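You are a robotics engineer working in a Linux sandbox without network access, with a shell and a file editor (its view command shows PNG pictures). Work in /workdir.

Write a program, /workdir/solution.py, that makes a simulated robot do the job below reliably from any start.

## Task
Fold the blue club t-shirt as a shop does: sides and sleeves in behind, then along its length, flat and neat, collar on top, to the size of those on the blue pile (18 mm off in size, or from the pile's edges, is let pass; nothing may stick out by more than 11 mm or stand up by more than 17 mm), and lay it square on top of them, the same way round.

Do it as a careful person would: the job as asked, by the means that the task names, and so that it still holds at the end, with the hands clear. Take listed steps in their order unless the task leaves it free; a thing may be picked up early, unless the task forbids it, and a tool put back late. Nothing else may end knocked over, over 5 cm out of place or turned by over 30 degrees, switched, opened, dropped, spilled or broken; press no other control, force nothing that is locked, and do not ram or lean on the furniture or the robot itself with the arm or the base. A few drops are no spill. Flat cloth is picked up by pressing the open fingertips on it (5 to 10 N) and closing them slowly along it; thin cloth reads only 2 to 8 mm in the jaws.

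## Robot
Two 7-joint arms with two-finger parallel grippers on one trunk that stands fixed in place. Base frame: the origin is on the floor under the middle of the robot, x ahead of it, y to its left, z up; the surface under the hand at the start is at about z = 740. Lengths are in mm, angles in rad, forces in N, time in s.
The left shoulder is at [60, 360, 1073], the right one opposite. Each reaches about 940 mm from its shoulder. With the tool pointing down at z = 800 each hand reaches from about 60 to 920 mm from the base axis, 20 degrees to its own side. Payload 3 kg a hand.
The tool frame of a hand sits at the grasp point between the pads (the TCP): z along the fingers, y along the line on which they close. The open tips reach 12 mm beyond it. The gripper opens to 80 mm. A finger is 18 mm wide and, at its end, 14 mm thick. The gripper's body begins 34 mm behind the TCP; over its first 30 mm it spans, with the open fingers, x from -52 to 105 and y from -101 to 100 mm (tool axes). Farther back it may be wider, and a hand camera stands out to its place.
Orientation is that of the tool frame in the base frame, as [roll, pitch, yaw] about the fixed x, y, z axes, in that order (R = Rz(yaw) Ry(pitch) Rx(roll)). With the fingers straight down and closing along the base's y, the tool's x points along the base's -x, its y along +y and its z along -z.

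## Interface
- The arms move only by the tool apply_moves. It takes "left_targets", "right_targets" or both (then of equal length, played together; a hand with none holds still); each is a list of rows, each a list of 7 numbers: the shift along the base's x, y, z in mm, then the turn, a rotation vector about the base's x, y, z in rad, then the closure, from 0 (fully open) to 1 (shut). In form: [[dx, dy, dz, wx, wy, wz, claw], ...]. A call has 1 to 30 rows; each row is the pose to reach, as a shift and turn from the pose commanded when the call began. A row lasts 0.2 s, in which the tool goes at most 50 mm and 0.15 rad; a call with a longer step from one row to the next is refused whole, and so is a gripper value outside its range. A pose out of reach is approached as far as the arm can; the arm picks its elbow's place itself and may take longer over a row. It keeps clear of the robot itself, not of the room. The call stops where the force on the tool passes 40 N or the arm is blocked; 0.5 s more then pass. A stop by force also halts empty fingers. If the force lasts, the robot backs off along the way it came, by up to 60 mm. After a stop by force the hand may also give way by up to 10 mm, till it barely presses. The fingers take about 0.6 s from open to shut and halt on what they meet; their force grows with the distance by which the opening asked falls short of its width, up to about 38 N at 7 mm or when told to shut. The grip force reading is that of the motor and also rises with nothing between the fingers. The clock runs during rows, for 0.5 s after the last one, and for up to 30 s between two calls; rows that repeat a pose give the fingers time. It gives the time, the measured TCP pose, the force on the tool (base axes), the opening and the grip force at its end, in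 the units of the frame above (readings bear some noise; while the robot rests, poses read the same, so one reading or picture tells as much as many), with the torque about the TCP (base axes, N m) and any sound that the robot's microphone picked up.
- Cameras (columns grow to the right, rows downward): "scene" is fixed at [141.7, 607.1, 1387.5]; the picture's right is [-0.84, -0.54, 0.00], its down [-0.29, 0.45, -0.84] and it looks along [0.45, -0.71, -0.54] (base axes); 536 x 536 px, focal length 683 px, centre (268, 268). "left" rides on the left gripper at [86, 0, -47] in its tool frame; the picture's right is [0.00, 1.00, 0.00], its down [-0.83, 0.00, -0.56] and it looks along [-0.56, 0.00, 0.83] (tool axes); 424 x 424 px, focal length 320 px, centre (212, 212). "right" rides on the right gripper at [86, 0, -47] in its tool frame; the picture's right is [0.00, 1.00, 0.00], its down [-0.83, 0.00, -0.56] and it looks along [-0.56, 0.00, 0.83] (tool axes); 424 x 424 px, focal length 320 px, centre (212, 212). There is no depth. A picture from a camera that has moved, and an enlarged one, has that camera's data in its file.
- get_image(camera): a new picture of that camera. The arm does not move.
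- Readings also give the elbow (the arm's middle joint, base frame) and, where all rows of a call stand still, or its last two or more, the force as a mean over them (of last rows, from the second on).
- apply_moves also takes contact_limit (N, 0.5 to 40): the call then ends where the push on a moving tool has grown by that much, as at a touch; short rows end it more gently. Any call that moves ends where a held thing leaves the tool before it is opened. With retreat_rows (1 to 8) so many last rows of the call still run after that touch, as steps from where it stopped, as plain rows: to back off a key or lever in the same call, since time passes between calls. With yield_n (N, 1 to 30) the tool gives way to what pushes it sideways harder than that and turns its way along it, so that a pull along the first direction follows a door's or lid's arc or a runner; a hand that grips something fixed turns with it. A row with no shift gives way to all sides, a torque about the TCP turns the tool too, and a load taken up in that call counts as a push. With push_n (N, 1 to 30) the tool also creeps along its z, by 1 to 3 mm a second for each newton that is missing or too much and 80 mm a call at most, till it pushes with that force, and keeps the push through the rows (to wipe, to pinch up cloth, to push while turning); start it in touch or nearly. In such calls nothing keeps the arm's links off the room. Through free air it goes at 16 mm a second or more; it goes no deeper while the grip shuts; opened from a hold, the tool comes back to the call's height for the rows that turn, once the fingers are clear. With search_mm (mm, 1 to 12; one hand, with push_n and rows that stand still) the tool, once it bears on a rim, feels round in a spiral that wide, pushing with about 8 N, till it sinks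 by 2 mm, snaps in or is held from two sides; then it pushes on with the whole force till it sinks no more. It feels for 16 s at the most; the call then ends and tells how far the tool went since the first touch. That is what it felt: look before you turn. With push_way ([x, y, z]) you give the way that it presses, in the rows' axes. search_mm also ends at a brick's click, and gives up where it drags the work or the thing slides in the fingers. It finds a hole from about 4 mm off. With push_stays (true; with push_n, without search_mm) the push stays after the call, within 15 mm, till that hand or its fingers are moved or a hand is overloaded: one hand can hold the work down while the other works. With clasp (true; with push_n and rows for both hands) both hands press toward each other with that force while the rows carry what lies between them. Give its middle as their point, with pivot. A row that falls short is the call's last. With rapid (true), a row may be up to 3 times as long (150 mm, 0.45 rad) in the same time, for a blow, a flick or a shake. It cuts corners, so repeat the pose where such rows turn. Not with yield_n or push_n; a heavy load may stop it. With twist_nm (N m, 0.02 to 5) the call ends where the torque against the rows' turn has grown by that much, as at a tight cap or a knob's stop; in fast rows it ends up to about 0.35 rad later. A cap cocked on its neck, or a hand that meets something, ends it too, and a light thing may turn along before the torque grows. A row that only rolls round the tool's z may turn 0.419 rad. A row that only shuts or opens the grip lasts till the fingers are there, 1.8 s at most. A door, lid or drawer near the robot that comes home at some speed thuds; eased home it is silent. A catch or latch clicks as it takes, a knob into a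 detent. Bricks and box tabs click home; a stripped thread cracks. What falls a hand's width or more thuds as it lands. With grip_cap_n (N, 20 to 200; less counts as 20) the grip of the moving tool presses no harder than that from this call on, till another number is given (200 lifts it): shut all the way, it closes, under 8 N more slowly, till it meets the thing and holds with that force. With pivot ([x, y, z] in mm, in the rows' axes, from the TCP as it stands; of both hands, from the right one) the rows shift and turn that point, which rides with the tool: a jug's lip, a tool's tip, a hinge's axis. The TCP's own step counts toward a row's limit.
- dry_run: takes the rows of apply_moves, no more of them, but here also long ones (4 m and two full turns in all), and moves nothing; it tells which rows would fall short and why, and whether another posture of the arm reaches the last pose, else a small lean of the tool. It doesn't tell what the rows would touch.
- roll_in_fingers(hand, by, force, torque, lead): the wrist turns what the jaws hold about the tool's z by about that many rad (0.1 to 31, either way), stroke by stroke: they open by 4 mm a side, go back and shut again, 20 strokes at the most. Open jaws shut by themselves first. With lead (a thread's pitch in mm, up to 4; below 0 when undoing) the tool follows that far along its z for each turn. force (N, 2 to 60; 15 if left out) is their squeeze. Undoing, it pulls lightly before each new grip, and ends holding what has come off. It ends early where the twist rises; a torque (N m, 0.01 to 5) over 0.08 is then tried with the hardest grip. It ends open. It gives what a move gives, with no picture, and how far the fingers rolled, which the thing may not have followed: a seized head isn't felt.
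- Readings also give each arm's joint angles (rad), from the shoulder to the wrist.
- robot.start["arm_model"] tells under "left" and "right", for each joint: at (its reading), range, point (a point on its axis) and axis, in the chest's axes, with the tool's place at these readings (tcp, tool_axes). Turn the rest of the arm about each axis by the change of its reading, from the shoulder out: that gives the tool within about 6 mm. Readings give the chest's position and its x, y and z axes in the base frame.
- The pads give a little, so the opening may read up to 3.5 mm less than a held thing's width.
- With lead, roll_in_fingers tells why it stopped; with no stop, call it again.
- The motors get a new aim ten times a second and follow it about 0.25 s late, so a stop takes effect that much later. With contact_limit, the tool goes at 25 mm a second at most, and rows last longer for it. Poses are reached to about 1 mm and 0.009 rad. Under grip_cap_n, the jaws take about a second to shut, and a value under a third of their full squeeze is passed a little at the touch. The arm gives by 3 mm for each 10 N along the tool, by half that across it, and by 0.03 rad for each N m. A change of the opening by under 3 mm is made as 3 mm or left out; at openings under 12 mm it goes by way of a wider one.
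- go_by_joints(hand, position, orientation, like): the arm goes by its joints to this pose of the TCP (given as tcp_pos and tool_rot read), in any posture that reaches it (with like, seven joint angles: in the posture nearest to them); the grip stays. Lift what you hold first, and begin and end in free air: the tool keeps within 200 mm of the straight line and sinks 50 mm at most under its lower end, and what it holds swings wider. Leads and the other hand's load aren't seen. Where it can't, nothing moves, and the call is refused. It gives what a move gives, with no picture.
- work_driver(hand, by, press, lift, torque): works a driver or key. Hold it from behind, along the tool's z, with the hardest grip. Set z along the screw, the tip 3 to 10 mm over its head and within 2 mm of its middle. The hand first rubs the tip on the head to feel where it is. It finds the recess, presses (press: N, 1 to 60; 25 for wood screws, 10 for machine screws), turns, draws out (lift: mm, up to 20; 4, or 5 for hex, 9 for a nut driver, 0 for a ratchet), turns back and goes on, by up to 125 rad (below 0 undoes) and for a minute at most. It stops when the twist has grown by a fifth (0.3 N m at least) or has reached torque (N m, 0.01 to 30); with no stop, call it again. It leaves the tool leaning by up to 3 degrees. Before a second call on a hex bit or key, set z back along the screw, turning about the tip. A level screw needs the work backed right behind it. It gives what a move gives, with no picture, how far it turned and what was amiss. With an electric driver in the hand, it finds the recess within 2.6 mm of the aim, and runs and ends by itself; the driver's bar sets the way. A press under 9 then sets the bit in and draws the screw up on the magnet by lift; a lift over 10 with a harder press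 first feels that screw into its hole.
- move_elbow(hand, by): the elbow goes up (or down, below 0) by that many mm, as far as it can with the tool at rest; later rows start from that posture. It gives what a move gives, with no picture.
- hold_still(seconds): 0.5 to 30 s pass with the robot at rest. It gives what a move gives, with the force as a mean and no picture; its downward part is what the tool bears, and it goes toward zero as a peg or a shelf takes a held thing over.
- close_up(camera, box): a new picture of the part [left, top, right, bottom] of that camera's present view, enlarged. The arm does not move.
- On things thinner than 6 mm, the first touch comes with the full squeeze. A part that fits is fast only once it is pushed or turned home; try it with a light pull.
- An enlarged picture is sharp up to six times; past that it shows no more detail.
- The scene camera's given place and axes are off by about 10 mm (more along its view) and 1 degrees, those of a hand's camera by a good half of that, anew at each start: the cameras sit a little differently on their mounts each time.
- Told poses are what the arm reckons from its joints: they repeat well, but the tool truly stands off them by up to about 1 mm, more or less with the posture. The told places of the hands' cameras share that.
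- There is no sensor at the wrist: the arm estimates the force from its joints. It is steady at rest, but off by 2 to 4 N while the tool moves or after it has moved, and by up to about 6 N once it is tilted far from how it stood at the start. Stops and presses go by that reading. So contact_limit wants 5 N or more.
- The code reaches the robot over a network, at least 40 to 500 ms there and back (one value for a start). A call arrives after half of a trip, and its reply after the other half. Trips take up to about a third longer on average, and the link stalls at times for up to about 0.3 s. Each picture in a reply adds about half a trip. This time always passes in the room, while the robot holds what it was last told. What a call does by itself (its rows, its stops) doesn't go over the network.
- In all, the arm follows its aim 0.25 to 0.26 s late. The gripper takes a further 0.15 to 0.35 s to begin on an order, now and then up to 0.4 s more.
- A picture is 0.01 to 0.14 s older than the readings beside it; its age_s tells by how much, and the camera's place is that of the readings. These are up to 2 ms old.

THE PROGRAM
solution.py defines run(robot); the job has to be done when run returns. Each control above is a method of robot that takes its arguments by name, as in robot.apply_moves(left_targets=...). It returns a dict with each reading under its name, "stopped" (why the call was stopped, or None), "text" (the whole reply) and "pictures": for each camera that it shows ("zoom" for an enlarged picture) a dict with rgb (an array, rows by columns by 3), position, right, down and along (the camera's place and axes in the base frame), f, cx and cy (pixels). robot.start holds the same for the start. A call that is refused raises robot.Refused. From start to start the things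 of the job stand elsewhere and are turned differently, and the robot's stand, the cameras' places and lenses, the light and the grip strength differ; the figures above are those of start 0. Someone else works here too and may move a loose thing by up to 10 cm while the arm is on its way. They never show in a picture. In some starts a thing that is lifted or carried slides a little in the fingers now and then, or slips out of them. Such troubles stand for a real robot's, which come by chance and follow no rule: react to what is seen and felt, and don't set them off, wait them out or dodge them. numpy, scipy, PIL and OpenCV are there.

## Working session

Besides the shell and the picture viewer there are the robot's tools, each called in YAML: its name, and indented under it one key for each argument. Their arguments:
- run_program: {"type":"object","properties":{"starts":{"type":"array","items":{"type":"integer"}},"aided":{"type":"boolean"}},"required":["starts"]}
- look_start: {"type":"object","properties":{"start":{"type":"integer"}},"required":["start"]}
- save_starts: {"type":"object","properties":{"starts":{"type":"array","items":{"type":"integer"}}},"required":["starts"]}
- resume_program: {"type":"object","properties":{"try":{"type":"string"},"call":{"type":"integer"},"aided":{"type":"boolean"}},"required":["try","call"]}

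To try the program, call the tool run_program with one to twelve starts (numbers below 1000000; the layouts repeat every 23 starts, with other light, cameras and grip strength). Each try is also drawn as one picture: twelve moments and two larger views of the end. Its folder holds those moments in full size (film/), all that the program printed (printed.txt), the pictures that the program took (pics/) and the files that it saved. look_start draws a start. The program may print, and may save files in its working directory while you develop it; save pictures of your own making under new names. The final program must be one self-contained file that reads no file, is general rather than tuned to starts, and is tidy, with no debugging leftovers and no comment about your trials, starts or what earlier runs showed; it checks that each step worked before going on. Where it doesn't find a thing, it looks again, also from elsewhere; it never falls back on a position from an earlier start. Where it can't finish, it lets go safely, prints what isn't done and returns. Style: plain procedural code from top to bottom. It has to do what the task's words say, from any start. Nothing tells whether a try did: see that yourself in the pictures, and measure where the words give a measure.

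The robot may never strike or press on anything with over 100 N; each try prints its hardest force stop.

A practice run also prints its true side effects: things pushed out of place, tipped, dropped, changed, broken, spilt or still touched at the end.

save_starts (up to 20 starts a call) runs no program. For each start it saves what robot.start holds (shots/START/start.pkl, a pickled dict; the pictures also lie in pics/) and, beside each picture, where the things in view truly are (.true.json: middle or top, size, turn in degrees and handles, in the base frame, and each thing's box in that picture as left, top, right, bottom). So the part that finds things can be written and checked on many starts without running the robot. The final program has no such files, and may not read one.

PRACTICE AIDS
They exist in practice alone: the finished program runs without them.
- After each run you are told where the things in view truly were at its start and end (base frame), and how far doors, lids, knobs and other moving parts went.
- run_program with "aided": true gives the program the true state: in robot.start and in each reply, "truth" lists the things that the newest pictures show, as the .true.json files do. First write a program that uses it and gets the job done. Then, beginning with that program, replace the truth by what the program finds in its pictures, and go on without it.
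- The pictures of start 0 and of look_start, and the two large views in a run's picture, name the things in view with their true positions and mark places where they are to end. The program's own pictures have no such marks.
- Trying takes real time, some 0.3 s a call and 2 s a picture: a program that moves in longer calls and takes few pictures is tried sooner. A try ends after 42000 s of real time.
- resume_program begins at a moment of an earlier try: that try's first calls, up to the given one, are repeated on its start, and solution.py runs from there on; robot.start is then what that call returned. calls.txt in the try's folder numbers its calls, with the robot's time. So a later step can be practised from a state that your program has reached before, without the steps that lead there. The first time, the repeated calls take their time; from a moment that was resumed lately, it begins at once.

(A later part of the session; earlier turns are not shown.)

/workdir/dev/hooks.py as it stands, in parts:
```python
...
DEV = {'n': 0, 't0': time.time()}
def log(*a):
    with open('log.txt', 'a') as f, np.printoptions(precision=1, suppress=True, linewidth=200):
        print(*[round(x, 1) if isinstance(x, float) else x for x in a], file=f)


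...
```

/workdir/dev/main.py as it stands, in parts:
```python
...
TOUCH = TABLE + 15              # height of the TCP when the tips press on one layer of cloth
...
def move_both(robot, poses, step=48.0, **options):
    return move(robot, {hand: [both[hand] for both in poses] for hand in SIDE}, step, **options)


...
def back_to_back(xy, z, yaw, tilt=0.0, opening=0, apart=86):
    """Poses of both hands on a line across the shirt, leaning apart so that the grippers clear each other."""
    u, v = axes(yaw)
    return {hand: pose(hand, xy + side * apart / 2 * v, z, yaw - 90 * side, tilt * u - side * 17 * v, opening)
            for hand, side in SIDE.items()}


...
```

```bash
cd /workdir/dev; wc main.py; cat main.py
```

```text
  683  4310 31636 main.py
"""Fold a spread t-shirt as a shop does and lay it on the pile.

Both hands fold the two sides in behind. The right hand slides the pile to where both hands reach it, they fold
the shirt along its length onto it, and the right hand slides the pile back to its place.

A hand's pose is seven numbers: x, y, z, the yaw of the jaws in degrees, the way the fingers lean
(a level vector, in degrees) and the closure. On a shirt, u runs from the hem to the collar and v to the left of u.
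"""
import cv2
import numpy as np
from scipy.interpolate import CubicHermiteSpline
from scipy.optimize import least_squares
from scipy.spatial import cKDTree
from scipy.spatial.transform import Rotation as Rot

# The robot
SIDE = {'left': 1, 'right': -1}
SHOULDER = {'left': np.array([60.0, 360.0]), 'right': np.array([60.0, -360.0])}
SHOULDER_Z = 1073.0
REACH = 825.0                   # level distance from a shoulder up to which a hand holds the shirt up
DOWN = Rot.from_matrix(np.diag([-1.0, 1.0, -1.0]))
CAMERA_AT = np.array([86.0, 0.0, -47.0])
CAMERA_TILT = 34.0

# The work place
TABLE = 740.0
PILE_TOP = TABLE + 41
TOUCH = TABLE + 15              # height of the TCP when the tips press on one layer of cloth
LOOK_AHEAD = (540.0, 30.0)      # where the search for the shirt begins
LOOK_RIGHT = (620.0, -450.0)    # and that for the pile
STRIP_Y, STRIP_YAW = 140.0, 7.0  # where the shirt is to lie once its sides are in
STATION_Y = -130.0              # where the pile takes the shirt

# The shirts
SHIRT_AREA = (75000, 300000)
FOLDED_AREA = (25000, 90000)
TAPER = 4.5                     # degrees by which a side of a folded shirt flares toward the collar
SPRING = 10.0                   # a fold comes out this much wider than the lines that are pinched
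ONE_LAYER, TWO_LAYERS = 1.5, 4.9  # least openings of the jaws on so much cloth
CREASE_AHEAD = 4.0              # the crease lies this far from the middle toward the collar
CREASE_OPENING = 54.0
SPINE_INSET = 14.5              # the pinched crease is set down this far inside the pile's edge

POSE = {}
READING = {}
LAST_SURVEY = {}
MOUNT_ERROR = {'left': np.zeros(6), 'right': np.zeros(6)}


class Trouble(Exception):
    """A step did not work and could not be made good."""


# ---------------------------------------------------------------- geometry

def axes(yaw):
    """Unit vectors along a heading (degrees) and to the left of it."""
    a = np.radians(yaw)
    return np.array([np.cos(a), np.sin(a)]), np.array([-np.sin(a), np.cos(a)])


def heading(direction):
    return float(np.degrees(np.arctan2(direction[1], direction[0])))


def spot(origin, yaw, along, across):
    u, v = axes(yaw)
    return origin + along * u + across * v


def leaning(lean):
    return Rot.from_rotvec(np.radians([lean[1], -lean[0], 0.0]))


def rotation(hand_pose):
    return leaning(hand_pose[4:6]) * Rot.from_euler('z', hand_pose[3], degrees=True) * DOWN


# ---------------------------------------------------------------- moving

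def take_readings(reply):
    READING.update(reply)
    for hand, side in SIDE.items():
        turn = Rot.from_euler('xyz', reply[hand + '_tool_rot'])
        fingers = turn.apply([0, 0, 1])
        lean = fingers[:2] * np.degrees(np.arccos(np.clip(-fingers[2], -1, 1))) / max(np.hypot(*fingers[:2]), 1e-9)
        yaw = heading((leaning(lean).inv() * turn).apply([-1, 0, 0]))
        yaw = (yaw + 65 * side + 180) % 360 - 180 - 65 * side
        closure = POSE[hand][6] if hand in POSE else 1 - reply[hand + '_gripper_width'] / 80
        POSE[hand] = np.array([*reply[hand + '_tcp_pos'], yaw, *lean, closure])


def pose(hand, xy=None, z=None, yaw=None, lean=None, opening=None):
    """The hand's present pose with some parts of it changed."""
    new = POSE[hand].copy()
    for part, value in ((slice(0, 2), xy), (2, z), (3, yaw), (slice(4, 6), lean)):
        if value is not None:
            new[part] = value
    if opening is not None:
        new[6] = 1 - opening / 80
    return new


def raised(poses, height):
    return {hand: goal + [0, 0, height, 0, 0, 0, 0] for hand, goal in poses.items()}


def move(robot, ways, step=48.0, **options):
    """Play a list of poses for each hand together; tell whether the last ones were reached."""
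    hands = list(ways)
    marks = np.array([[POSE[hand], *ways[hand]] for hand in hands]).swapaxes(0, 1)
    rows = []
    for a, b in zip(marks, marks[1:]):
        turn = np.abs(b - a)[:, 3] + np.linalg.norm((b - a)[:, 4:6], axis=1)
        count = int(max(np.linalg.norm((b - a)[:, :3], axis=1).max() / step, turn.max() / 8)) + 1
        rows += [a + (b - a) * k / count for k in range(1, count + 1)]
    before = marks[0]
    for first in range(0, len(rows), 30):
        part = rows[first:first + 30]
        targets = {hand + '_targets': [[*(row[i, :3] - before[i, :3]).tolist(),
                                        *(rotation(row[i]) * rotation(before[i]).inv()).as_rotvec().tolist(),
                                        float(np.clip(row[i, 6], 0, 1))] for row in part]
                   for i, hand in enumerate(hands)}
        before = part[-1]
        for i, hand in enumerate(hands):
            POSE[hand][6] = before[i, 6]
        try:
            take_readings(robot.apply_moves(**targets, **options))
        except robot.Refused:
            log('   !! REFUSED')  #DEV
            take_readings(robot.hold_still(seconds=0.5))
            return False
        if READING['stopped'] or 'out of reach' in READING['text']: log('   !!', READING['stopped'], [l for l in READING['text'].split('\n') if 'reach' in l], np.round(before[:, :6]).tolist())  #DEV
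        missed = max(np.linalg.norm(POSE[hand][:3] - before[i, :3]) for i, hand in enumerate(hands))
        if READING['stopped'] or missed > 15:
            return False
    return True


def move_both(robot, poses, step=48.0, **options):
    return move(robot, {hand: [both[hand] for both in poses] for hand in SIDE}, step, **options)


def upright_joints(hand, goal):
    """Rough joint angles for a pose, with the elbow straight above the line from the shoulder to the wrist."""
    wrist = goal[:3] - 210 * rotation(goal).apply([0, 0, 1])
    out = wrist[:2] - SHOULDER[hand]
    bearing = np.radians(heading(out))
    level, rise = np.linalg.norm(out) - 88, wrist[2] - SHOULDER_Z
    bend = np.arccos(np.clip((level ** 2 + rise ** 2 - 327 ** 2 - 393 ** 2) / (2 * 327 * 393), -1, 1))
    upper = np.arctan2(level, rise) - 0.55 * bend - 0.25
    return [-SIDE[hand] * bearing, upper, 0.0, bend + 0.47, 0.0, 1.2, SIDE[hand] * (np.radians(goal[3]) - bearing)]


def travel(robot, hand, goal):
    """Go through free air to a pose, by the joints if that can be done, so that the arm keeps a good posture."""
    if np.abs(goal - POSE[hand])[:6].max() > 3:
        try:
            take_readings(robot.go_by_joints(hand=hand, position=goal[:3].tolist(), like=upright_joints(hand, goal),
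                                             orientation=rotation(goal).as_euler('xyz').tolist()))
            if READING['stopped']: log('   !! joints', hand, READING['stopped'])  #DEV
        except robot.Refused:
            log('   !! joints refused', hand, goal[:6].round())  #DEV
            move(robot, {hand: [pose(hand, z=max(POSE[hand][2], goal[2]))]})
    return np.abs((goal - POSE[hand]) * [1, 1, 1, 3, 3, 3, 80]).max() < 3 or move(robot, {hand: [goal]})


def meet(robot, goals):
    """Bring both hands to their poses, the last of the way together."""
    apart = goals['left'][:2] - goals['right'][:2]
    apart *= max(0.0, 140 / np.linalg.norm(apart) - 0.5)
    if any(np.linalg.norm(POSE[hand][:3] - goals[hand][:3]) > 120 for hand in SIDE):
        for hand in sorted(SIDE, key=lambda h: SIDE[h] * POSE[h][1]):
            travel(robot, hand, goals[hand] + np.r_[SIDE[hand] * apart, np.zeros(5)])
    return move_both(robot, [goals])


def park(robot, hand):
    """Take a hand out of the way."""
    place = (420, 560 * SIDE[hand])
    if np.linalg.norm(POSE[hand][:2] - place) > 20:
        travel(robot, hand, pose(hand, place, TABLE + 320, np.clip(POSE[hand][3], -90, 90), (0, 0), 80))


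# ---------------------------------------------------------------- seeing

def blueness(rgb):
    """About 1 on the blue cloth and 0 on all that is grey, white or warm in colour."""
    rgb = cv2.GaussianBlur(rgb.astype(np.float32), (0, 0), 0.6) + 10
    tint = np.log(rgb[..., 2] / rgb[..., 0])
    blue = tint[tint > 0.25]
    level = np.median(blue) if blue.size > 500 else 0.55
    return np.clip(1 + (tint - level) / 0.7, 0, 1).astype(np.float32)


def picture(robot, hand):
    pic = dict(robot.get_image(camera=hand)['pictures'][hand], hand=hand)
    pic['blue'] = blueness(pic['rgb'])
    return pic


def look_down(robot, hand, xy, height, yaw, tilt=CAMERA_TILT):
    """Take a picture with a hand's camera at some height over a place, the other hand out of the way."""
    goal = pose(hand, yaw=yaw, lean=-tilt * axes(yaw)[0], opening=80)
    goal[:3] = [*xy, TABLE + height] - rotation(goal).apply(CAMERA_AT)
    park(robot, 'left' if hand == 'right' else 'right')
    travel(robot, hand, goal)
    return picture(robot, hand)


def in_sight(pic, margin):
    """1 where a picture shows the room, 0 near its rim and behind the open fingers."""
    h, w = pic['rgb'].shape[:2]
    seen = np.zeros((h, w), np.float32)
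    seen[1:-1, 1:-1] = 1
    seen[int(0.73 * h):, :int(0.24 * w)] = 0
    seen[int(0.73 * h):, int(0.76 * w):] = 0
    return cv2.erode(seen, np.ones((2 * margin + 1,) * 2))


def grid(centre, half, step):
    steps = np.arange(-half, half + step, step)
    return np.dstack(np.meshgrid(centre[0] + steps, centre[1] + steps, indexing='ij'))


def sample(pic, image, xy, z):
    """The values that an image has at the points xy of the level plane z."""
    error = MOUNT_ERROR[pic['hand']]
    told = np.column_stack([pic['right'], pic['down'], pic['along']])
    place, frame = pic['position'] + told @ error[3:], told @ Rot.from_rotvec(error[:3]).as_matrix()
    p = (np.dstack([xy, np.full(xy.shape[:2], z)]) - place) @ frame
    px = (p[..., :2] / np.maximum(p[..., 2:], 1.0) * pic['f'] + [pic['cx'] - 0.5, pic['cy'] - 0.5]).astype(np.float32)
    return cv2.remap(image, px[..., 0], px[..., 1], cv2.INTER_LINEAR)


def patch(pic, xy, z, near, area):
    """Filled mask, over the points xy, of the blue patch of some size that lies nearest to a place."""
    step = xy[1, 0, 0] - xy[0, 0, 0]
    mask = (sample(pic, pic['blue'], xy, z) > 0.5).astype(np.uint8)
    found = [c for c in cv2.findContours(mask, cv2.RETR_EXTERNAL, cv2.CHAIN_APPROX_NONE)[0]
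             if area[0] < cv2.contourArea(c) * step ** 2 < area[1]]
    mask[:] = 0
    if found:
        at = tuple(map(float, (near - xy[0, 0])[::-1] / step))
        cv2.drawContours(mask, [max(found, key=lambda c: cv2.pointPolygonTest(c, at, True))], -1, 1, -1)
    return mask


def outline(pic, near, z, area):
    """Points round the blue thing nearest to a place (None if there is none), and whether all of it shows."""
    xy = grid(near, 520, 1)
    mask = patch(pic, xy, z, near, area)
    if not mask.any():
        return None, False
    blur = int(round(1.5 * (pic['position'][2] - z) / pic['f']))
    mask = cv2.dilate(mask, cv2.getStructuringElement(cv2.MORPH_ELLIPSE, (2 * blur + 1,) * 2))
    rim = mask > cv2.erode(mask, np.ones((3, 3)))
    return xy[rim], bool(sample(pic, in_sight(pic, 1), xy, z)[rim].min() > 0.5)


def middle_of(points):
    return (points.min(0) + points.max(0)) / 2


def survey(robot, hand, near, z, height, area, what):
    """Outline of a blue thing, seen whole from straight above; looks round about where it isn't found."""
    yaw = -180 if hand == 'left' else -90
    around = [(0, 0), (0, -150), (0, 150), (-120, 0), (120, 0)]
    at = np.array(near, float)
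    for _ in range(8):
        pic = look_down(robot, hand, spot(at, yaw, 0.1 * height, 0), height, yaw)
        points, whole = outline(pic, at, z, area)
        keep(pic, what)  #DEV
        if points is None:
            around = around[1:] + around[:1]
            at = np.array(near, float) + around[0]
        elif whole and np.linalg.norm(middle_of(points) - at) < 0.15 * height:
            LAST_SURVEY.update(points=points, z=z)
            return points
        else:
            height += 0 if whole else 20
            at = middle_of(points)
    raise Trouble(f'the {what} was not found')


def still_there(robot, hand):
    """Whether the thing surveyed last has stayed in its place, by the stretch of its edge that a hand now sees."""
    pic, points, z = picture(robot, hand), LAST_SURVEY['points'], LAST_SURVEY['z']
    sight = in_sight(pic, 8)
    sight[int(0.7 * len(sight)):] = 0
    expected = points[sample(pic, sight, points[None], z)[0] > 0.5]
    seen = outline(pic, middle_of(points), z, (2000, np.inf))[0]
    keep(pic, 'near'); log('   near', hand, len(expected), seen is not None and len(expected) and np.percentile(cKDTree(seen).query(expected)[0], [50, 75, 90, 100]))  #DEV
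    return len(expected) < 50 or (seen is not None and np.percentile(cKDTree(seen).query(expected)[0], 75) < 25)


def calibrate(robot, hand, centre):
    """Find the mounting error of a hand's camera that makes three views of the spread shirt agree."""
    side = SIDE[hand]
    y = side * max(side * centre[1], 30)
    xy = grid(centre, 330, 3)
    scale = np.array([0.01] * 3 + [6.0] * 3)
    trust = np.array([1.5, 1.5, 8.0, 1.5, 1.5, 1.0])

    def misfit(x):
        MOUNT_ERROR[hand] = x * scale
        views = [sample(p, image, xy, TABLE + 2) for p, image in zip(pics, images)]
        pairs = [(views[i] - views[j])[seen[i] & seen[j]] for i in range(3) for j in range(i)]
        return np.concatenate(pairs + [trust * x])

    def slopes(x):
        return np.column_stack([(misfit(x + d) - misfit(x - d)) / 0.2 for d in 0.1 * np.eye(6)])

    for _ in range(2):
        pics = [look_down(robot, hand, (430, y + 60 * side), 520, 0, 28),
                look_down(robot, hand, (centre[0], y + 120 * side), 390, -90 * side, 25),
                look_down(robot, hand, (centre[0] - 60, y), 580, -180 * side)]
        images = [cv2.GaussianBlur(p['blue'], (0, 0), 2.8 * p['f'] / (p['position'][2] - TABLE)) for p in pics]
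        shirt = cv2.dilate(patch(pics[-1], xy, TABLE, centre, (15000, np.inf)), np.ones((13, 13))) > 0
        seen = [shirt & (sample(p, in_sight(p, 10), xy, TABLE) > 0.99) for p in pics]
        fit = least_squares(misfit, np.zeros(6), slopes, max_nfev=15).x
        log('calibrate', hand, np.round(fit, 2))  #DEV
        plausible = np.abs(fit).max() < 5.5
        MOUNT_ERROR[hand] = fit * scale * plausible
        if plausible:
            return


def profile(points, origin, yaw, stations):
    """How far an outline reaches along a heading at each of some offsets to the left of the origin."""
    u, v = axes(yaw)
    along, across = (points - origin) @ u, (points - origin) @ v
    return np.array([along[np.abs(across - s) < 1.5].max(initial=-1e3) for s in stations])
< truncated lines 336-371 >
...left - right) / 2)
        yaw = (left_yaw + right_yaw) / 2
    return middle, yaw, left + right, np.ptp(along)


# ---------------------------------------------------------------- holding cloth

def thinnest_grip():
    return min(READING[hand + '_gripper_width'] for hand in SIDE)


def release(robot, opening):
    """Open both hands where they are and lift them off the cloth."""
    move(robot, {hand: [pose(hand, opening=opening), pose(hand, z=POSE[hand][2] + 3, opening=opening)]
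                 for hand in SIDE})
    move_both(robot, [raised(POSE, 40), raised(POSE, 110)], 36)
    show('released')  #DEV


def pick_up(robot, poses, force, least):
    """Pinch the cloth with both hands and lift it a little; tell whether both hold at least so much of it."""
    if not meet(robot, raised(poses, 110)):
        raise Trouble('the hands could not reach the shirt')
    if not (all(still_there(robot, hand) for hand in SIDE) and move_both(robot, [raised(poses, 20)])):
        log('!! moved?')  #DEV
        move_both(robot, [raised(poses, 110)])
        return False
    move_both(robot, [raised(poses, 2)], 10, contact_limit=6)
    move(robot, {hand: [pose(hand)] * 3 + [pose(hand, opening=0)] for hand in SIDE}, push_n=force, push_way=[0, 0, -1])
    show('pinched')  #DEV
    if thinnest_grip() > least:
        if move_both(robot, [{hand: pose(hand, z=TOUCH + 24) for hand in SIDE}], 30) and thinnest_grip() > ONE_LAYER:
            return True
        move_both(robot, [{hand: pose(hand, z=TOUCH + 6) for hand in SIDE}], 20)
    release(robot, 80 * (1 - poses['left'][6]))
    return False


# ---------------------------------------------------------------- folding the sides

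def lean_for(hand, xy, yaw):
    """A lean along the fingers' width that brings a far place within reach."""
    out = xy - SHOULDER[hand]
    way = axes(yaw)[0]
    return way * np.sign(way @ out) * np.clip(0.35 * (np.linalg.norm(out) - 775), 0, 18)


def fold_side(robot, line, goal, side):
    """Lift the shirt by a fold line, let the side hang, and lay the line down at the goal with the side behind.

    Tells whether the cloth could be picked up.
    """
    yaw = heading(line['left'] - line['right'])
    u, v = axes(yaw)
    out = side * v
    inward = np.clip(215 - min((goal[hand] - line[hand]) @ out for hand in SIDE), 20, 175)
    turn = heading(goal['left'] - goal['right']) - yaw
    yaws = {'left': yaw - 180, 'right': yaw}
    grips = {hand: pose(hand, xy, TOUCH, yaws[hand], lean_for(hand, xy, yaws[hand]), 30) for hand, xy in line.items()}
    if not pick_up(robot, grips, 7, ONE_LAYER):
        return False
    up, down = {}, {}
    for hand, xy in line.items():
        taut = 2 * SIDE[hand] * u
        top, end, end_yaw = xy + taut - inward * out, goal[hand] + taut, yaws[hand] + turn
        up[hand] = [pose(hand, xy + taut - 0.1 * inward * out, TOUCH + 32), pose(hand, top, TOUCH + 190)]
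        down[hand] = [pose(hand, top + 165 * out, TOUCH + 14),
                      pose(hand, end, TOUCH + 6, end_yaw, lean_for(hand, end, end_yaw))]
    move(robot, up, 30)
    show('top')  #DEV
    move(robot, down, 25)
    show('laid')  #DEV
    release(robot, 22)
    return True


def fold_left(robot, near, width):
    """Fold the left side behind, drawing the shirt to where it leaves room for the pile; tell hem, heading, length."""
    for _ in range(4):
        hem, yaw, length = spread_pose(survey(robot, 'left', near, TABLE + 2, 600, SHIRT_AREA, 'shirt'))
        log('spread', hem, yaw, length)  #DEV
        marks = {'left': (length - 47, width / 2 - 2), 'right': (14, width / 2)}
        line = {hand: spot(hem, yaw, *mark) for hand, mark in marks.items()}
        for y in np.arange(STRIP_Y, STRIP_Y + 400, 5):
            goal_hem = np.array([np.clip(hem[0], 280, 310), y])
            goal = {hand: spot(goal_hem, STRIP_YAW, *mark) for hand, mark in marks.items()}
            if all(d[1] > max(40, 1.2 * abs(d[0])) for d in (goal[hand] - line[hand] for hand in SIDE)):
                break
        if fold_side(robot, line, goal, 1):
            return goal_hem, STRIP_YAW, length
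    raise Trouble('the left side could not be picked up')


def fold_right(robot, hem, yaw, length, width):
    """Fold the right side behind, at the given width from the left edge; tell middle and heading."""
    for _ in range(4):
        points = survey(robot, 'left', spot(hem, yaw, length / 2, -80), TABLE + 6, 560, SHIRT_AREA, 'shirt')
        yaw = edge(points, hem, yaw + 90, -length + 60, -10)[1] - 90
        hem = spot(hem, yaw, -edge(points, hem, yaw + 180, -90, 90)[0], 0)
        hem = spot(hem, yaw, 0, edge(points, hem, yaw + 90, -length + 60, -10)[0] - width / 2)
        log('half', hem, yaw, *edge(points, hem, yaw - 90, 20, 240), profile(points, hem, yaw + 90, -np.arange(10, 460, 40)).round())  #DEV
        if ((points - hem) @ axes(yaw)[1]).max() > width / 2 + 30:
            raise Trouble('the left side did not go in behind')
        line = {'left': spot(hem, yaw, length - 47, 2 - width / 2), 'right': spot(hem, yaw, 14, 2 - width / 2)}
        if fold_side(robot, line, {hand: spot(xy, yaw, 0, -3) for hand, xy in line.items()}, -1):
            return spot(hem, yaw, length / 2, 0), yaw
    raise Trouble('the right side could not be picked up')


def find_strip(robot, near, yaw, width):
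    """Middle, heading, width and length of the shirt with both its sides folded in."""
    points = survey(robot, 'left', near, TABLE + 8, 540, SHIRT_AREA, 'shirt')
    strip = box_pose(points, yaw)
    report('strip', points, *strip)  #DEV
    if np.ptp(points @ axes(strip[1])[1]) > width + 45:
        raise Trouble('the right side did not go in behind')
    return strip


# ---------------------------------------------------------------- moving the pile

def find_pile(robot, near, yaw, top=PILE_TOP - 9):
    """Middle, heading, width and length of the pile."""
    pile = box_pose(survey(robot, 'right', near, top, 450, FOLDED_AREA, 'pile'), yaw)
    show('pile'); log('pile', *pile, piles())  #DEV
    return pile


def runway(yaw):
    """The direction in which the pile slides to the left: square to its left side, by which it is pushed back."""
    return axes(yaw + TAPER)[1]


def shove(robot, pile, goal, goal_yaw):
    """Steer the pile sideways along a smooth curve, the open fingers of the right hand low against a side of it.

    From the left the hand leans back, to keep clear of a shirt on top. From the right it leans a little forward and
    pushes the first bit higher up, to keep clear of what stands beside the pile. Tells roughly where the pile got to.
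    """
    middle, yaw, wide, _ = pile
    span = np.linalg.norm(goal - middle)
    side = -np.sign((goal - middle) @ runway(yaw))
    lean, tips, clear, first, low = (28, 7, 30, 16, 16) if side > 0 else (-7, 14, 11, 26, 17)
    curve = CubicHermiteSpline([0, span], [middle, goal], [-side * runway(a) for a in (yaw, goal_yaw)])
    off_middle = -side * np.clip(210 * (goal_yaw - yaw) / span, -25, 25)

    def at(gone, gap, height):
        facing = heading(-side * curve(gone, 1)) - 90 - TAPER
        jaws = facing + side * (90 + TAPER)
        xy = spot(curve(gone), facing, off_middle, side * (wide / 2 + tips + gap))
        return pose('right', xy, TABLE + height, jaws, -lean * axes(jaws)[0], 80)

    park(robot, 'left')
    if not (travel(robot, 'right', at(0, clear, 160)) and still_there(robot, 'right')):
        log('!! moved?')  #DEV
        return middle, yaw
    if move(robot, {'right': [at(0, clear, 70)]}):
        move(robot, {'right': [at(0, clear, first + 10)]}, 10, contact_limit=10)
        if POSE['right'][2] < TABLE + first + 13:
            move(robot, {'right': [at(0, clear, first)]}, 2.6, contact_limit=10)
    show('down')  #DEV
    if POSE['right'][2] < TABLE + first + 3:
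        nudge = min(26, span)
        way = [at(0, 0, first), at(nudge, 0, first)]
        if first > low:
            way += [at(nudge, 5, first), at(nudge, 5, low)]
        way += [at(gone, 0, low) for gone in np.linspace(nudge, span, int(span / 20) + 2)]
        move(robot, {'right': way}, 30, contact_limit=25)
        show('shoved'); log('   wanted', goal, goal_yaw)  #DEV
        move(robot, {'right': [pose('right', spot(POSE['right'][:2], POSE['right'][3], clear - 4, 0))]}, 30)
    move(robot, {'right': [pose('right', z=TABLE + 160)]}, 36)
    jaws = POSE['right'][3]
    return spot(POSE['right'][:2], jaws, -wide / 2 - tips - clear, 0), jaws - side * (90 + TAPER)


def slide_pile(robot, pile, goal, goal_yaw, top):
    """Bring the pile, whose outline is at the height top, to a goal and tell where it then lies."""
    for _ in range(5):
        short = (goal - pile[0]) @ runway(pile[1])
        if abs(short) < 12:
            break
        aim = (goal, goal_yaw) if abs(short) > 120 else (pile[0] + short * runway(pile[1]), pile[1])
        pile = (*find_pile(robot, *shove(robot, pile, *aim), top)[:2], *pile[2:])
    return pile


def left_reach(middle, yaw):
    """How far the left hand has to reach out to hang the shirt over the far edge of a pile."""
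    return np.linalg.norm(spot(middle, yaw, 150, 43) - SHOULDER['left'])


def station_for(pile):
    """A place and heading within reach of both hands to which an even curve brings the pile."""
    middle, yaw = pile[:2]
    for turn in range(0, 40, 2):
        way = runway(yaw + turn / 2)
        station = middle + way * (STATION_Y - middle[1]) / way[1]
        if left_reach(station, yaw + turn) < REACH:
            break
    return station, yaw + turn


# ---------------------------------------------------------------- folding onto the pile

def back_to_back(xy, z, yaw, tilt=0.0, opening=0, apart=86):
    """Poses of both hands on a line across the shirt, leaning apart so that the grippers clear each other."""
    u, v = axes(yaw)
    return {hand: pose(hand, xy + side * apart / 2 * v, z, yaw - 90 * side, tilt * u - side * 17 * v, opening)
            for hand, side in SIDE.items()}


def part_hands(robot, yaw):
    move_both(robot, [{hand: pose(hand, spot(POSE[hand][:2], yaw, 0, side * 60)) for hand, side in SIDE.items()}])


def lay_on_pile(robot, crease, crease_yaw, length, pile):
    """Lift the strip by its crease till both halves hang, and lay them on the pile from its far edge on."""
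    middle, yaw, _, long = pile
    top, drop, slide, tilt = PILE_TOP + TOUCH - TABLE, length / 2 - 18, 20, 20
    spine = spot(middle, yaw, SPINE_INSET - long / 2, 0)
    touch = spot(spine, yaw, drop + slide + 10, 0)
    move_both(robot, [back_to_back(crease, TOUCH + 35, crease_yaw),
                      back_to_back(crease, TOUCH + 0.75 * drop, crease_yaw),
                      back_to_back(crease, top + drop + 35, crease_yaw, tilt / 2),
                      back_to_back(touch, top + drop + 35, yaw, tilt)], 30)
    take_readings(robot.hold_still(seconds=1.0))
    show('hang'); side_view(robot, 'hang')  #DEV
    way = [back_to_back(touch, top + drop + 15, yaw, tilt)]
    for angle in (10, 30, 50, 70):
        xy = spot(touch, yaw, -drop * np.sin(np.radians(angle)) - slide * angle / 90, 0)
        way.append(back_to_back(xy, top + 0.95 * drop * np.cos(np.radians(angle)) + 8, yaw, tilt * (1 - angle / 70)))
    end = back_to_back(spine, top + 16, yaw)
    if not move_both(robot, way + [end], 25):
        move_both(robot, [end], 25)
    show('laid')  #DEV
    release(robot, 30)
    part_hands(robot, yaw)


def fold_onto_pile(robot, strip, pile):
    """Pinch the body and both folded-in sides half way along the strip, and fold it there onto the pile."""
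    for attempt in range(4):
        middle, yaw, _, length = strip = find_strip(robot, *strip[:3])
        crease = spot(middle, yaw, CREASE_AHEAD, 0)
        grips = back_to_back(crease, TOUCH, yaw, opening=CREASE_OPENING + 3 * attempt, apart=84)
        if pick_up(robot, grips, 9, TWO_LAYERS if attempt < 3 else ONE_LAYER):
            lay_on_pile(robot, crease, yaw, length, pile)
            return
        part_hands(robot, yaw)
    raise Trouble('the shirt could not be picked up by its middle')


def press_edges(robot, pile):
    """Press both side edges flat near the crease, where they spring up."""
    middle, yaw, wide, long = pile
    presses = [{hand: pose(hand, spot(middle, yaw, inset - long / 2, side * (wide / 2 - 21)), PILE_TOP + 24,
                           yaw - 90 * side, -side * 8 * axes(yaw)[1], 20) for hand, side in SIDE.items()}
               for inset in (16, 56, 96)]
    if meet(robot, raised(presses[0], 115)):
        move_both(robot, [raised(press, height) for press in presses for height in (45, 12, 0, 0, 45)], 30)
    move_both(robot, [raised(POSE, 70)])
    show('pressed')  #DEV


def overhang(robot, pile):
    """How far the shirt on top reaches beyond the edges that the bare pile had."""
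    middle, yaw, wide, long = pile
    points = survey(robot, 'right', middle, PILE_TOP + 12, 400, FOLDED_AREA, 'pile')
    report('placed', points, *box_pose(points, yaw))  #DEV
    along, across = ((points - middle) @ np.column_stack(axes(yaw))).T
    log('   edges', along.min() + long / 2, along.max() - long / 2, (across - np.tan(np.radians(TAPER)) * along).max() - wide / 2, (-across - np.tan(np.radians(TAPER)) * along).max() - wide / 2, piles())  #DEV
    stereo(robot, 'right', middle, yaw, 41, 'splaced')  #DEV
    return max(np.abs(along).max() - long / 2, (np.abs(across) - np.tan(np.radians(TAPER)) * along).max() - wide / 2)


# ---------------------------------------------------------------- the job

def do_job(robot):
    shirt = middle_of(survey(robot, 'left', LOOK_AHEAD, TABLE + 2, 600, SHIRT_AREA, 'shirt'))
    calibrate(robot, 'right', shirt)
    home = find_pile(robot, LOOK_RIGHT, 0)
    calibrate(robot, 'left', shirt)
    width = home[2] - SPRING

    hem, yaw, length = fold_left(robot, shirt, width)
    middle, yaw = fold_right(robot, hem, yaw, length, width)
    strip = find_strip(robot, middle, yaw, width)

    home = find_pile(robot, *home[:2])
    pile = slide_pile(robot, home, *station_for(home), PILE_TOP - 9)
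    try:
        if left_reach(*pile[:2]) > REACH + 25:
            raise Trouble('the pile could not be brought within reach of both hands')
        fold_onto_pile(robot, strip, pile)
        press_edges(robot, pile)
        beyond = overhang(robot, pile)
        if beyond > 25:
            print(f'Not done: the shirt lies about {beyond:.0f} mm beyond an edge of the pile.')
    except Trouble as why:
        print(f'Not done: {why}.')
        pile = find_pile(robot, *pile[:2])
    pile = slide_pile(robot, pile, *home[:2], PILE_TOP + 12)
    if np.linalg.norm(pile[0] - home[0]) > 30:
        raise Trouble('the pile is not back in its place')


def run(robot):
    take_readings(robot.start)
    dev_start(robot)  #DEV
    try:
        do_job(robot)
    except Trouble as why:
        print(f'Not done: {why}.')
    for hand in SIDE:
        park(robot, hand)
```

```bash
cd /workdir/dev; cat hooks.py; cat mk.py; cat c8.py; cat fake.py
```

```text
import pickle, time
TRUTH = {}
DEV = {'n': 0, 't0': time.time()}


def log(*a):
    with open('log.txt', 'a') as f, np.printoptions(precision=1, suppress=True, linewidth=200):
        print(*[round(x, 1) if isinstance(x, float) else x for x in a], file=f)


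def keep(pic, name):
    DEV['n'] += 1
    d = {k: v for k, v in pic.items() if k != 'blue'}
    d['err'] = MOUNT_ERROR.get(pic.get('hand'), np.zeros(6)).copy()
    pickle.dump(d, open(f"{DEV['n']:02d}_{name}.pkl", 'wb'))


def side_view(robot, name):
    keep(robot.get_image(camera='scene')['pictures']['scene'], name + 'S')


def show(tag):
    for t in READING.get('truth') or []:
        TRUTH[t['name'], round(t['centre'][2] / 10) if 'folded' in t['name'] else 0] = t
    t = TRUTH.get(('blue club t-shirt', 0), {})
    hands = ' '.join(f"{h[0].upper()}{np.round(POSE[h][:4]).astype(int).tolist()} w{READING[h + '_gripper_width']}/{READING[h + '_gripper_force']} Fz{READING[h + '_force'][2]}" for h in SIDE if POSE[h][2] < 1000)
    log(f"[{tag}] t={READING['time']} real={time.time() - DEV['t0']:.0f}", hands, *(['top', t.get('top_z'), 'c', [int(x) for x in t.get('centre', [])], 'neck', [int(x) for x in t.get('neck', [])], [[int(x) for x in c] for c in t.get('own_corners', [])]] if t else []))


def report(tag, points, middle, yaw, wide, long):
    show(tag)
    st = np.linspace(-long / 2 + 8, long / 2 - 35, 9)
    log('  ', tag, middle, yaw, wide, long, 'L', profile(points, middle, yaw + 90, -st).round(), 'R', profile(points, middle, yaw - 90, st).round())


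def dev_start(robot):
    k = int(round(10 * robot.start['right_tcp_pos'][0] + 10 * robot.start['left_tcp_pos'][1])) % len(VARIANTS)
    globals().update(VARIANTS[k])
    log(VARIANTS[k])
    show('start')


def stereo(robot, hand, c, yaw, lift, name):
    for du, dv in ((0, 0), (0, 45), (45, 10), (0, -35), (-45, -10)):
        keep(look_down(robot, hand, spot(spot(c, yaw, du, dv), -90, 30, 0), lift + 330, -90), name)


def piles():
    return [([int(x) for x in t['centre']], t['yaw'] + 90) for k, t in sorted(TRUTH.items(), reverse=True) if 'folded' in t['name']]
import sys, py_compile
main = open('/workdir/dev/main.py').read()
if sys.argv[1] == 'final':
    text = ''.join(l for l in main.splitlines(True) if '#DEV' not in l)
else:
    text = main + open('/workdir/dev/hooks.py').read() + '\n' + open(sys.argv[1]).read()
open('/workdir/solution.py', 'w').write(text)
py_compile.compile('/workdir/solution.py', doraise=True)
VARIANTS = [dict()]
# offline smoke test: ideal robot, synthetic top views
import sys, os, importlib.util, pickle, numpy as np, cv2
from scipy.spatial.transform import Rotation as Rot
os.makedirs('/tmp/fake', exist_ok=True); os.chdir('/tmp/fake'); os.system('rm -f /tmp/fake/*')
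spec = importlib.util.spec_from_file_location('sol', '/workdir/solution.py'); sol = importlib.util.module_from_spec(spec); spec.loader.exec_module(sol)
s = int(sys.argv[1])
class Robot:
    class Refused(Exception): pass
    def __init__(r):
        r.start = pickle.load(open(f'/workdir/shots/{s}/start.pkl', 'rb')); r.st = dict(r.start); r.stage = 0; r.held = {}; r.t = 0
        r.hem, r.yaw = np.array([300., 20.]), 4.0
        r.pile = (np.array([620., -450.]), 12.0)
        half = [(0, 182), (290, 182), (300, 222), (385, 274), (468, 107), (480, 75), (497, 60), (484, 0)]
        r.shape = half + [(a, -b) for a, b in half[::-1]]
    def reply(r):
        r.st.update(stopped=None, text='', time=round(r.t, 1)); return dict(r.st)
    def hold_still(r, seconds): r.t += seconds; return r.reply()
    def apply_moves(r, left_targets=None, right_targets=None, **kw):
        done = False
        for h, rows in (('left', left_targets), ('right', right_targets)):
            if not rows: continue
            rows = np.array(rows); assert len(rows) <= 30
            full = np.vstack([np.zeros(7), rows])
            assert np.linalg.norm(np.diff(full[:, :3], axis=0), axis=1).max() <= 50, 'step'
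            R = Rot.from_rotvec(full[:, 3:6]); assert (R[1:] * R[:-1].inv()).magnitude().max() <= 0.15, 'turn'
            r.st[h + '_tcp_pos'] = (np.array(r.st[h + '_tcp_pos']) + rows[-1, :3]).tolist()
            r.st[h + '_tool_rot'] = (R[-1] * Rot.from_euler('xyz', r.st[h + '_tool_rot'])).as_euler('xyz').tolist()
            p = np.array(r.st[h + '_tcp_pos'][:2])
            if rows[-1, 6] > 0.99:
                r.held.setdefault(h, p); r.st[h + '_gripper_width'] = 4.0 if r.stage < 2 else 7.0 if r.stage < 3 else 13.0; r.st[h + '_gripper_force'] = 25.0
            else:
                r.st[h + '_gripper_width'] = round(80 * (1 - rows[-1, 6]), 1); r.st[h + '_gripper_force'] = 0.0
                if h in r.held: done = True
            n = len(rows)
            if h == 'right' and rows[-1, 6] < 0.01 and r.st['right_tcp_pos'][2] < 770 and np.linalg.norm(rows[-1, :2]) > 50:
                fy = sol.heading(Rot.from_euler('xyz', r.st['right_tool_rot']).apply([-1, 0, 0])); side = np.sign(fy)
                ps = fy - 94.5 * side; r.pile = (sol.spot(p, ps, 0, -side * 115), ps)
                if r.stage > 2: r.yaw = ps; r.hem = sol.spot(r.pile[0], ps, -372, 0)
        r.t += 0.2 * n + 0.7
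        if done:
            L, Rr = (np.array(r.st[h + '_tcp_pos'][:2]) for h in ('left', 'right'))
            if r.stage == 0:
                r.yaw = sol.heading(L - Rr); r.hem = sol.spot(Rr, r.yaw, -14, -102); r.shape = [(a, min(b, 104)) for a, b in r.shape]
            if r.stage == 1: r.shape = [(a, max(b, -104)) for a, b in r.shape]
            if r.stage == 2 and len(r.held) == 1: r.stage = 3; r.shape = [(max(a, 250), b) for a, b in r.shape]
            if r.stage == 2:
                cut = ((r.held['left'] + r.held['right']) / 2 - r.hem) @ sol.axes(r.yaw)[0]
                r.shape = [(max(a, cut), b) for a, b in r.shape]; r.hem = sol.spot((L + Rr) / 2, r.yaw, -cut - 18, 0)
            if r.stage == 3: r.yaw = r.pile[1]; r.hem = sol.spot(r.pile[0], r.yaw, -372, 0)
            r.stage += 1; r.held = {}
        return r.reply()
    def go_by_joints(r, hand, position, orientation, like=None):
        r.st[hand + '_tcp_pos'] = position; r.st[hand + '_tool_rot'] = orientation; r.t += 3; return r.reply()
    def get_image(r, camera):
        h = camera if camera != 'scene' else 'left'
        R = Rot.from_euler('xyz', r.st[h + '_tool_rot']); a = np.radians(34)
        pic = dict(position=np.array(r.st[h + '_tcp_pos']) + R.apply([86, 0, -47]), right=R.apply([0, 1, 0]), down=R.apply([-np.cos(a), 0, -np.sin(a)]), along=R.apply([-np.sin(a), 0, np.cos(a)]), f=320, cx=212, cy=212)
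        im = np.full((424, 424, 3), (190, 150, 100), np.uint8)
        box = [(-117, -102), (-117, 102), (117, 102), (117, -102)]
        for pts in ([[*sol.spot(r.hem, r.yaw, *p), 742 if r.stage < 4 else 793] for p in r.shape], [[*sol.spot(*r.pile, *p), 772] for p in box]):
            q = (np.array(pts) - pic['position']) @ np.column_stack([pic['right'], pic['down'], pic['along']])
            if q[:, 2].min() > 20: cv2.fillPoly(im, [np.int32((q[:, :2] / q[:, 2:] * 320 + 211.5) * 16)], (80, 125, 150), cv2.LINE_AA, 4)
        pic['rgb'] = cv2.GaussianBlur(im, (0, 0), 1)
        return dict(r.reply(), pictures={camera: pic})
    def close_up(r, camera, box): return dict(r.reply(), pictures={'zoom': r.get_image(camera)['pictures'][camera]})
sol.run(Robot())
os.system('cut -c1-230 log.txt')
```

```bash
cd /workdir/dev; cp main.py main_c8.py; sed -n 330,375p main.py; python - <<'E'
s=open('main.py').read()
s=s.replace("SPINE_INSET = 14.5              #","SPINE_INSET = 24.0              #")
s=s.replace("CREASE_AHEAD = 4.0 ","CREASE_AHEAD = 5.0 ")
old="""    before = marks[0]
    for first in range(0, len(rows), 30):
        part = rows[first:first + 30]
"""
new="""    before = marks[0]
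    per_call = 5 if 'contact_limit' in options and step > 20 else 30
    for first in range(0, len(rows), per_call):
        part = rows[first:first + per_call]
"""
assert old in s
s=s.replace(old,new)
old="""        except robot.Refused:
            log('   !! REFUSED')  #DEV
"""
new="""        except robot.Refused:
            import sys; log('   !! REFUSED', sys.exc_info()[1])  #DEV
"""
assert old in s
s=s.replace(old,new)
old="""    move_both(robot, [back_to_back(crease, TOUCH + 35, crease_yaw),
                      back_to_back(crease, TOUCH + 0.75 * drop, crease_yaw),
                      back_to_back(crease, top + drop + 35, crease_yaw, tilt / 2),
                      back_to_back(touch, top + drop + 35, yaw, tilt)], 30)
"""
new="""    move_both(robot, [back_to_back(crease, TOUCH + 35, crease_yaw),
                      back_to_back(crease, TOUCH + 0.75 * drop, crease_yaw),
                      back_to_back(crease, top + drop + 35, crease_yaw, tilt / 2)], 30)
    move_both(robot, [back_to_back(touch, top + drop + 35, yaw, tilt)], 30)
"""
assert old in s
s=s.replace(old,new)
open('main.py','w').write(s)
E
ls /workdir/runs | tail -15; cat /workdir/runs/021_312/log.txt 2>/dev/null | cut -c1-250
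```

```text
    """How far an outline reaches along a heading at each of some offsets to the left of the origin."""
    u, v = axes(yaw)
    along, across = (points - origin) @ u, (points - origin) @ v
    return np.array([along[np.abs(across - s) < 1.5].max(initial=-1e3) for s in stations])


def edge(points, origin, yaw, start, end):
    """Distance from the origin and outward heading of the straight edge that lies toward a heading."""
    stations = np.arange(start, end, 4.0)
    reach = profile(points, origin, yaw, stations)
    i, j = np.triu_indices(len(stations), len(stations) // 3)
    slope = np.median((reach[j] - reach[i]) / (stations[j] - stations[i]))
    return np.median(reach - slope * stations), yaw - np.degrees(np.arctan(slope))


def spread_pose(points):
    """Middle of the hem, heading and length of the spread shirt."""
    hem = points.mean(0)
    stations = np.arange(-300, 300, 10.0)
    yaw = min(np.arange(-90, 90, 2.0), key=lambda a: np.minimum(
        np.abs(profile(points, hem, a + 90, stations) - profile(points, hem, a - 90, -stations)), 40).sum())
    for _ in range(2):
        hem = spot(hem, yaw, -edge(points, hem, yaw + 180, -140, 140)[0], 0)
        left, left_yaw = edge(points, hem, yaw + 90, -240, -20)
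        right, right_yaw = edge(points, hem, yaw - 90, 20, 240)
        hem = spot(hem, yaw, 0, (left - right) / 2)
        yaw = (left_yaw + right_yaw) / 2
    return hem, yaw, ((points - hem) @ axes(yaw)[0]).max()


def box_pose(points, yaw):
    """Middle, heading, width and length of a folded piece whose heading is roughly known."""
    middle = middle_of(points)
    for _ in range(3):
        along = (points - middle) @ axes(yaw)[0]
        middle = spot(middle, yaw, (along.max() + along.min()) / 2, 0)
        span = 0.35 * np.ptp(along)
        left, left_yaw = edge(points, middle, yaw + 90, -span, span)
        right, right_yaw = edge(points, middle, yaw - 90, -span, span)
        middle = spot(middle, yaw, 0, (left - right) / 2)
        yaw = (left_yaw + right_yaw) / 2
    return middle, yaw, left + right, np.ptp(along)


# ---------------------------------------------------------------- holding cloth

020_start5
020_start6
020_start7
021_start312
021_start313
021_start314
021_start315
021_start316
021_start317
021_start318
021_start319
021_start320
021_start321
021_start322
021_start333
```

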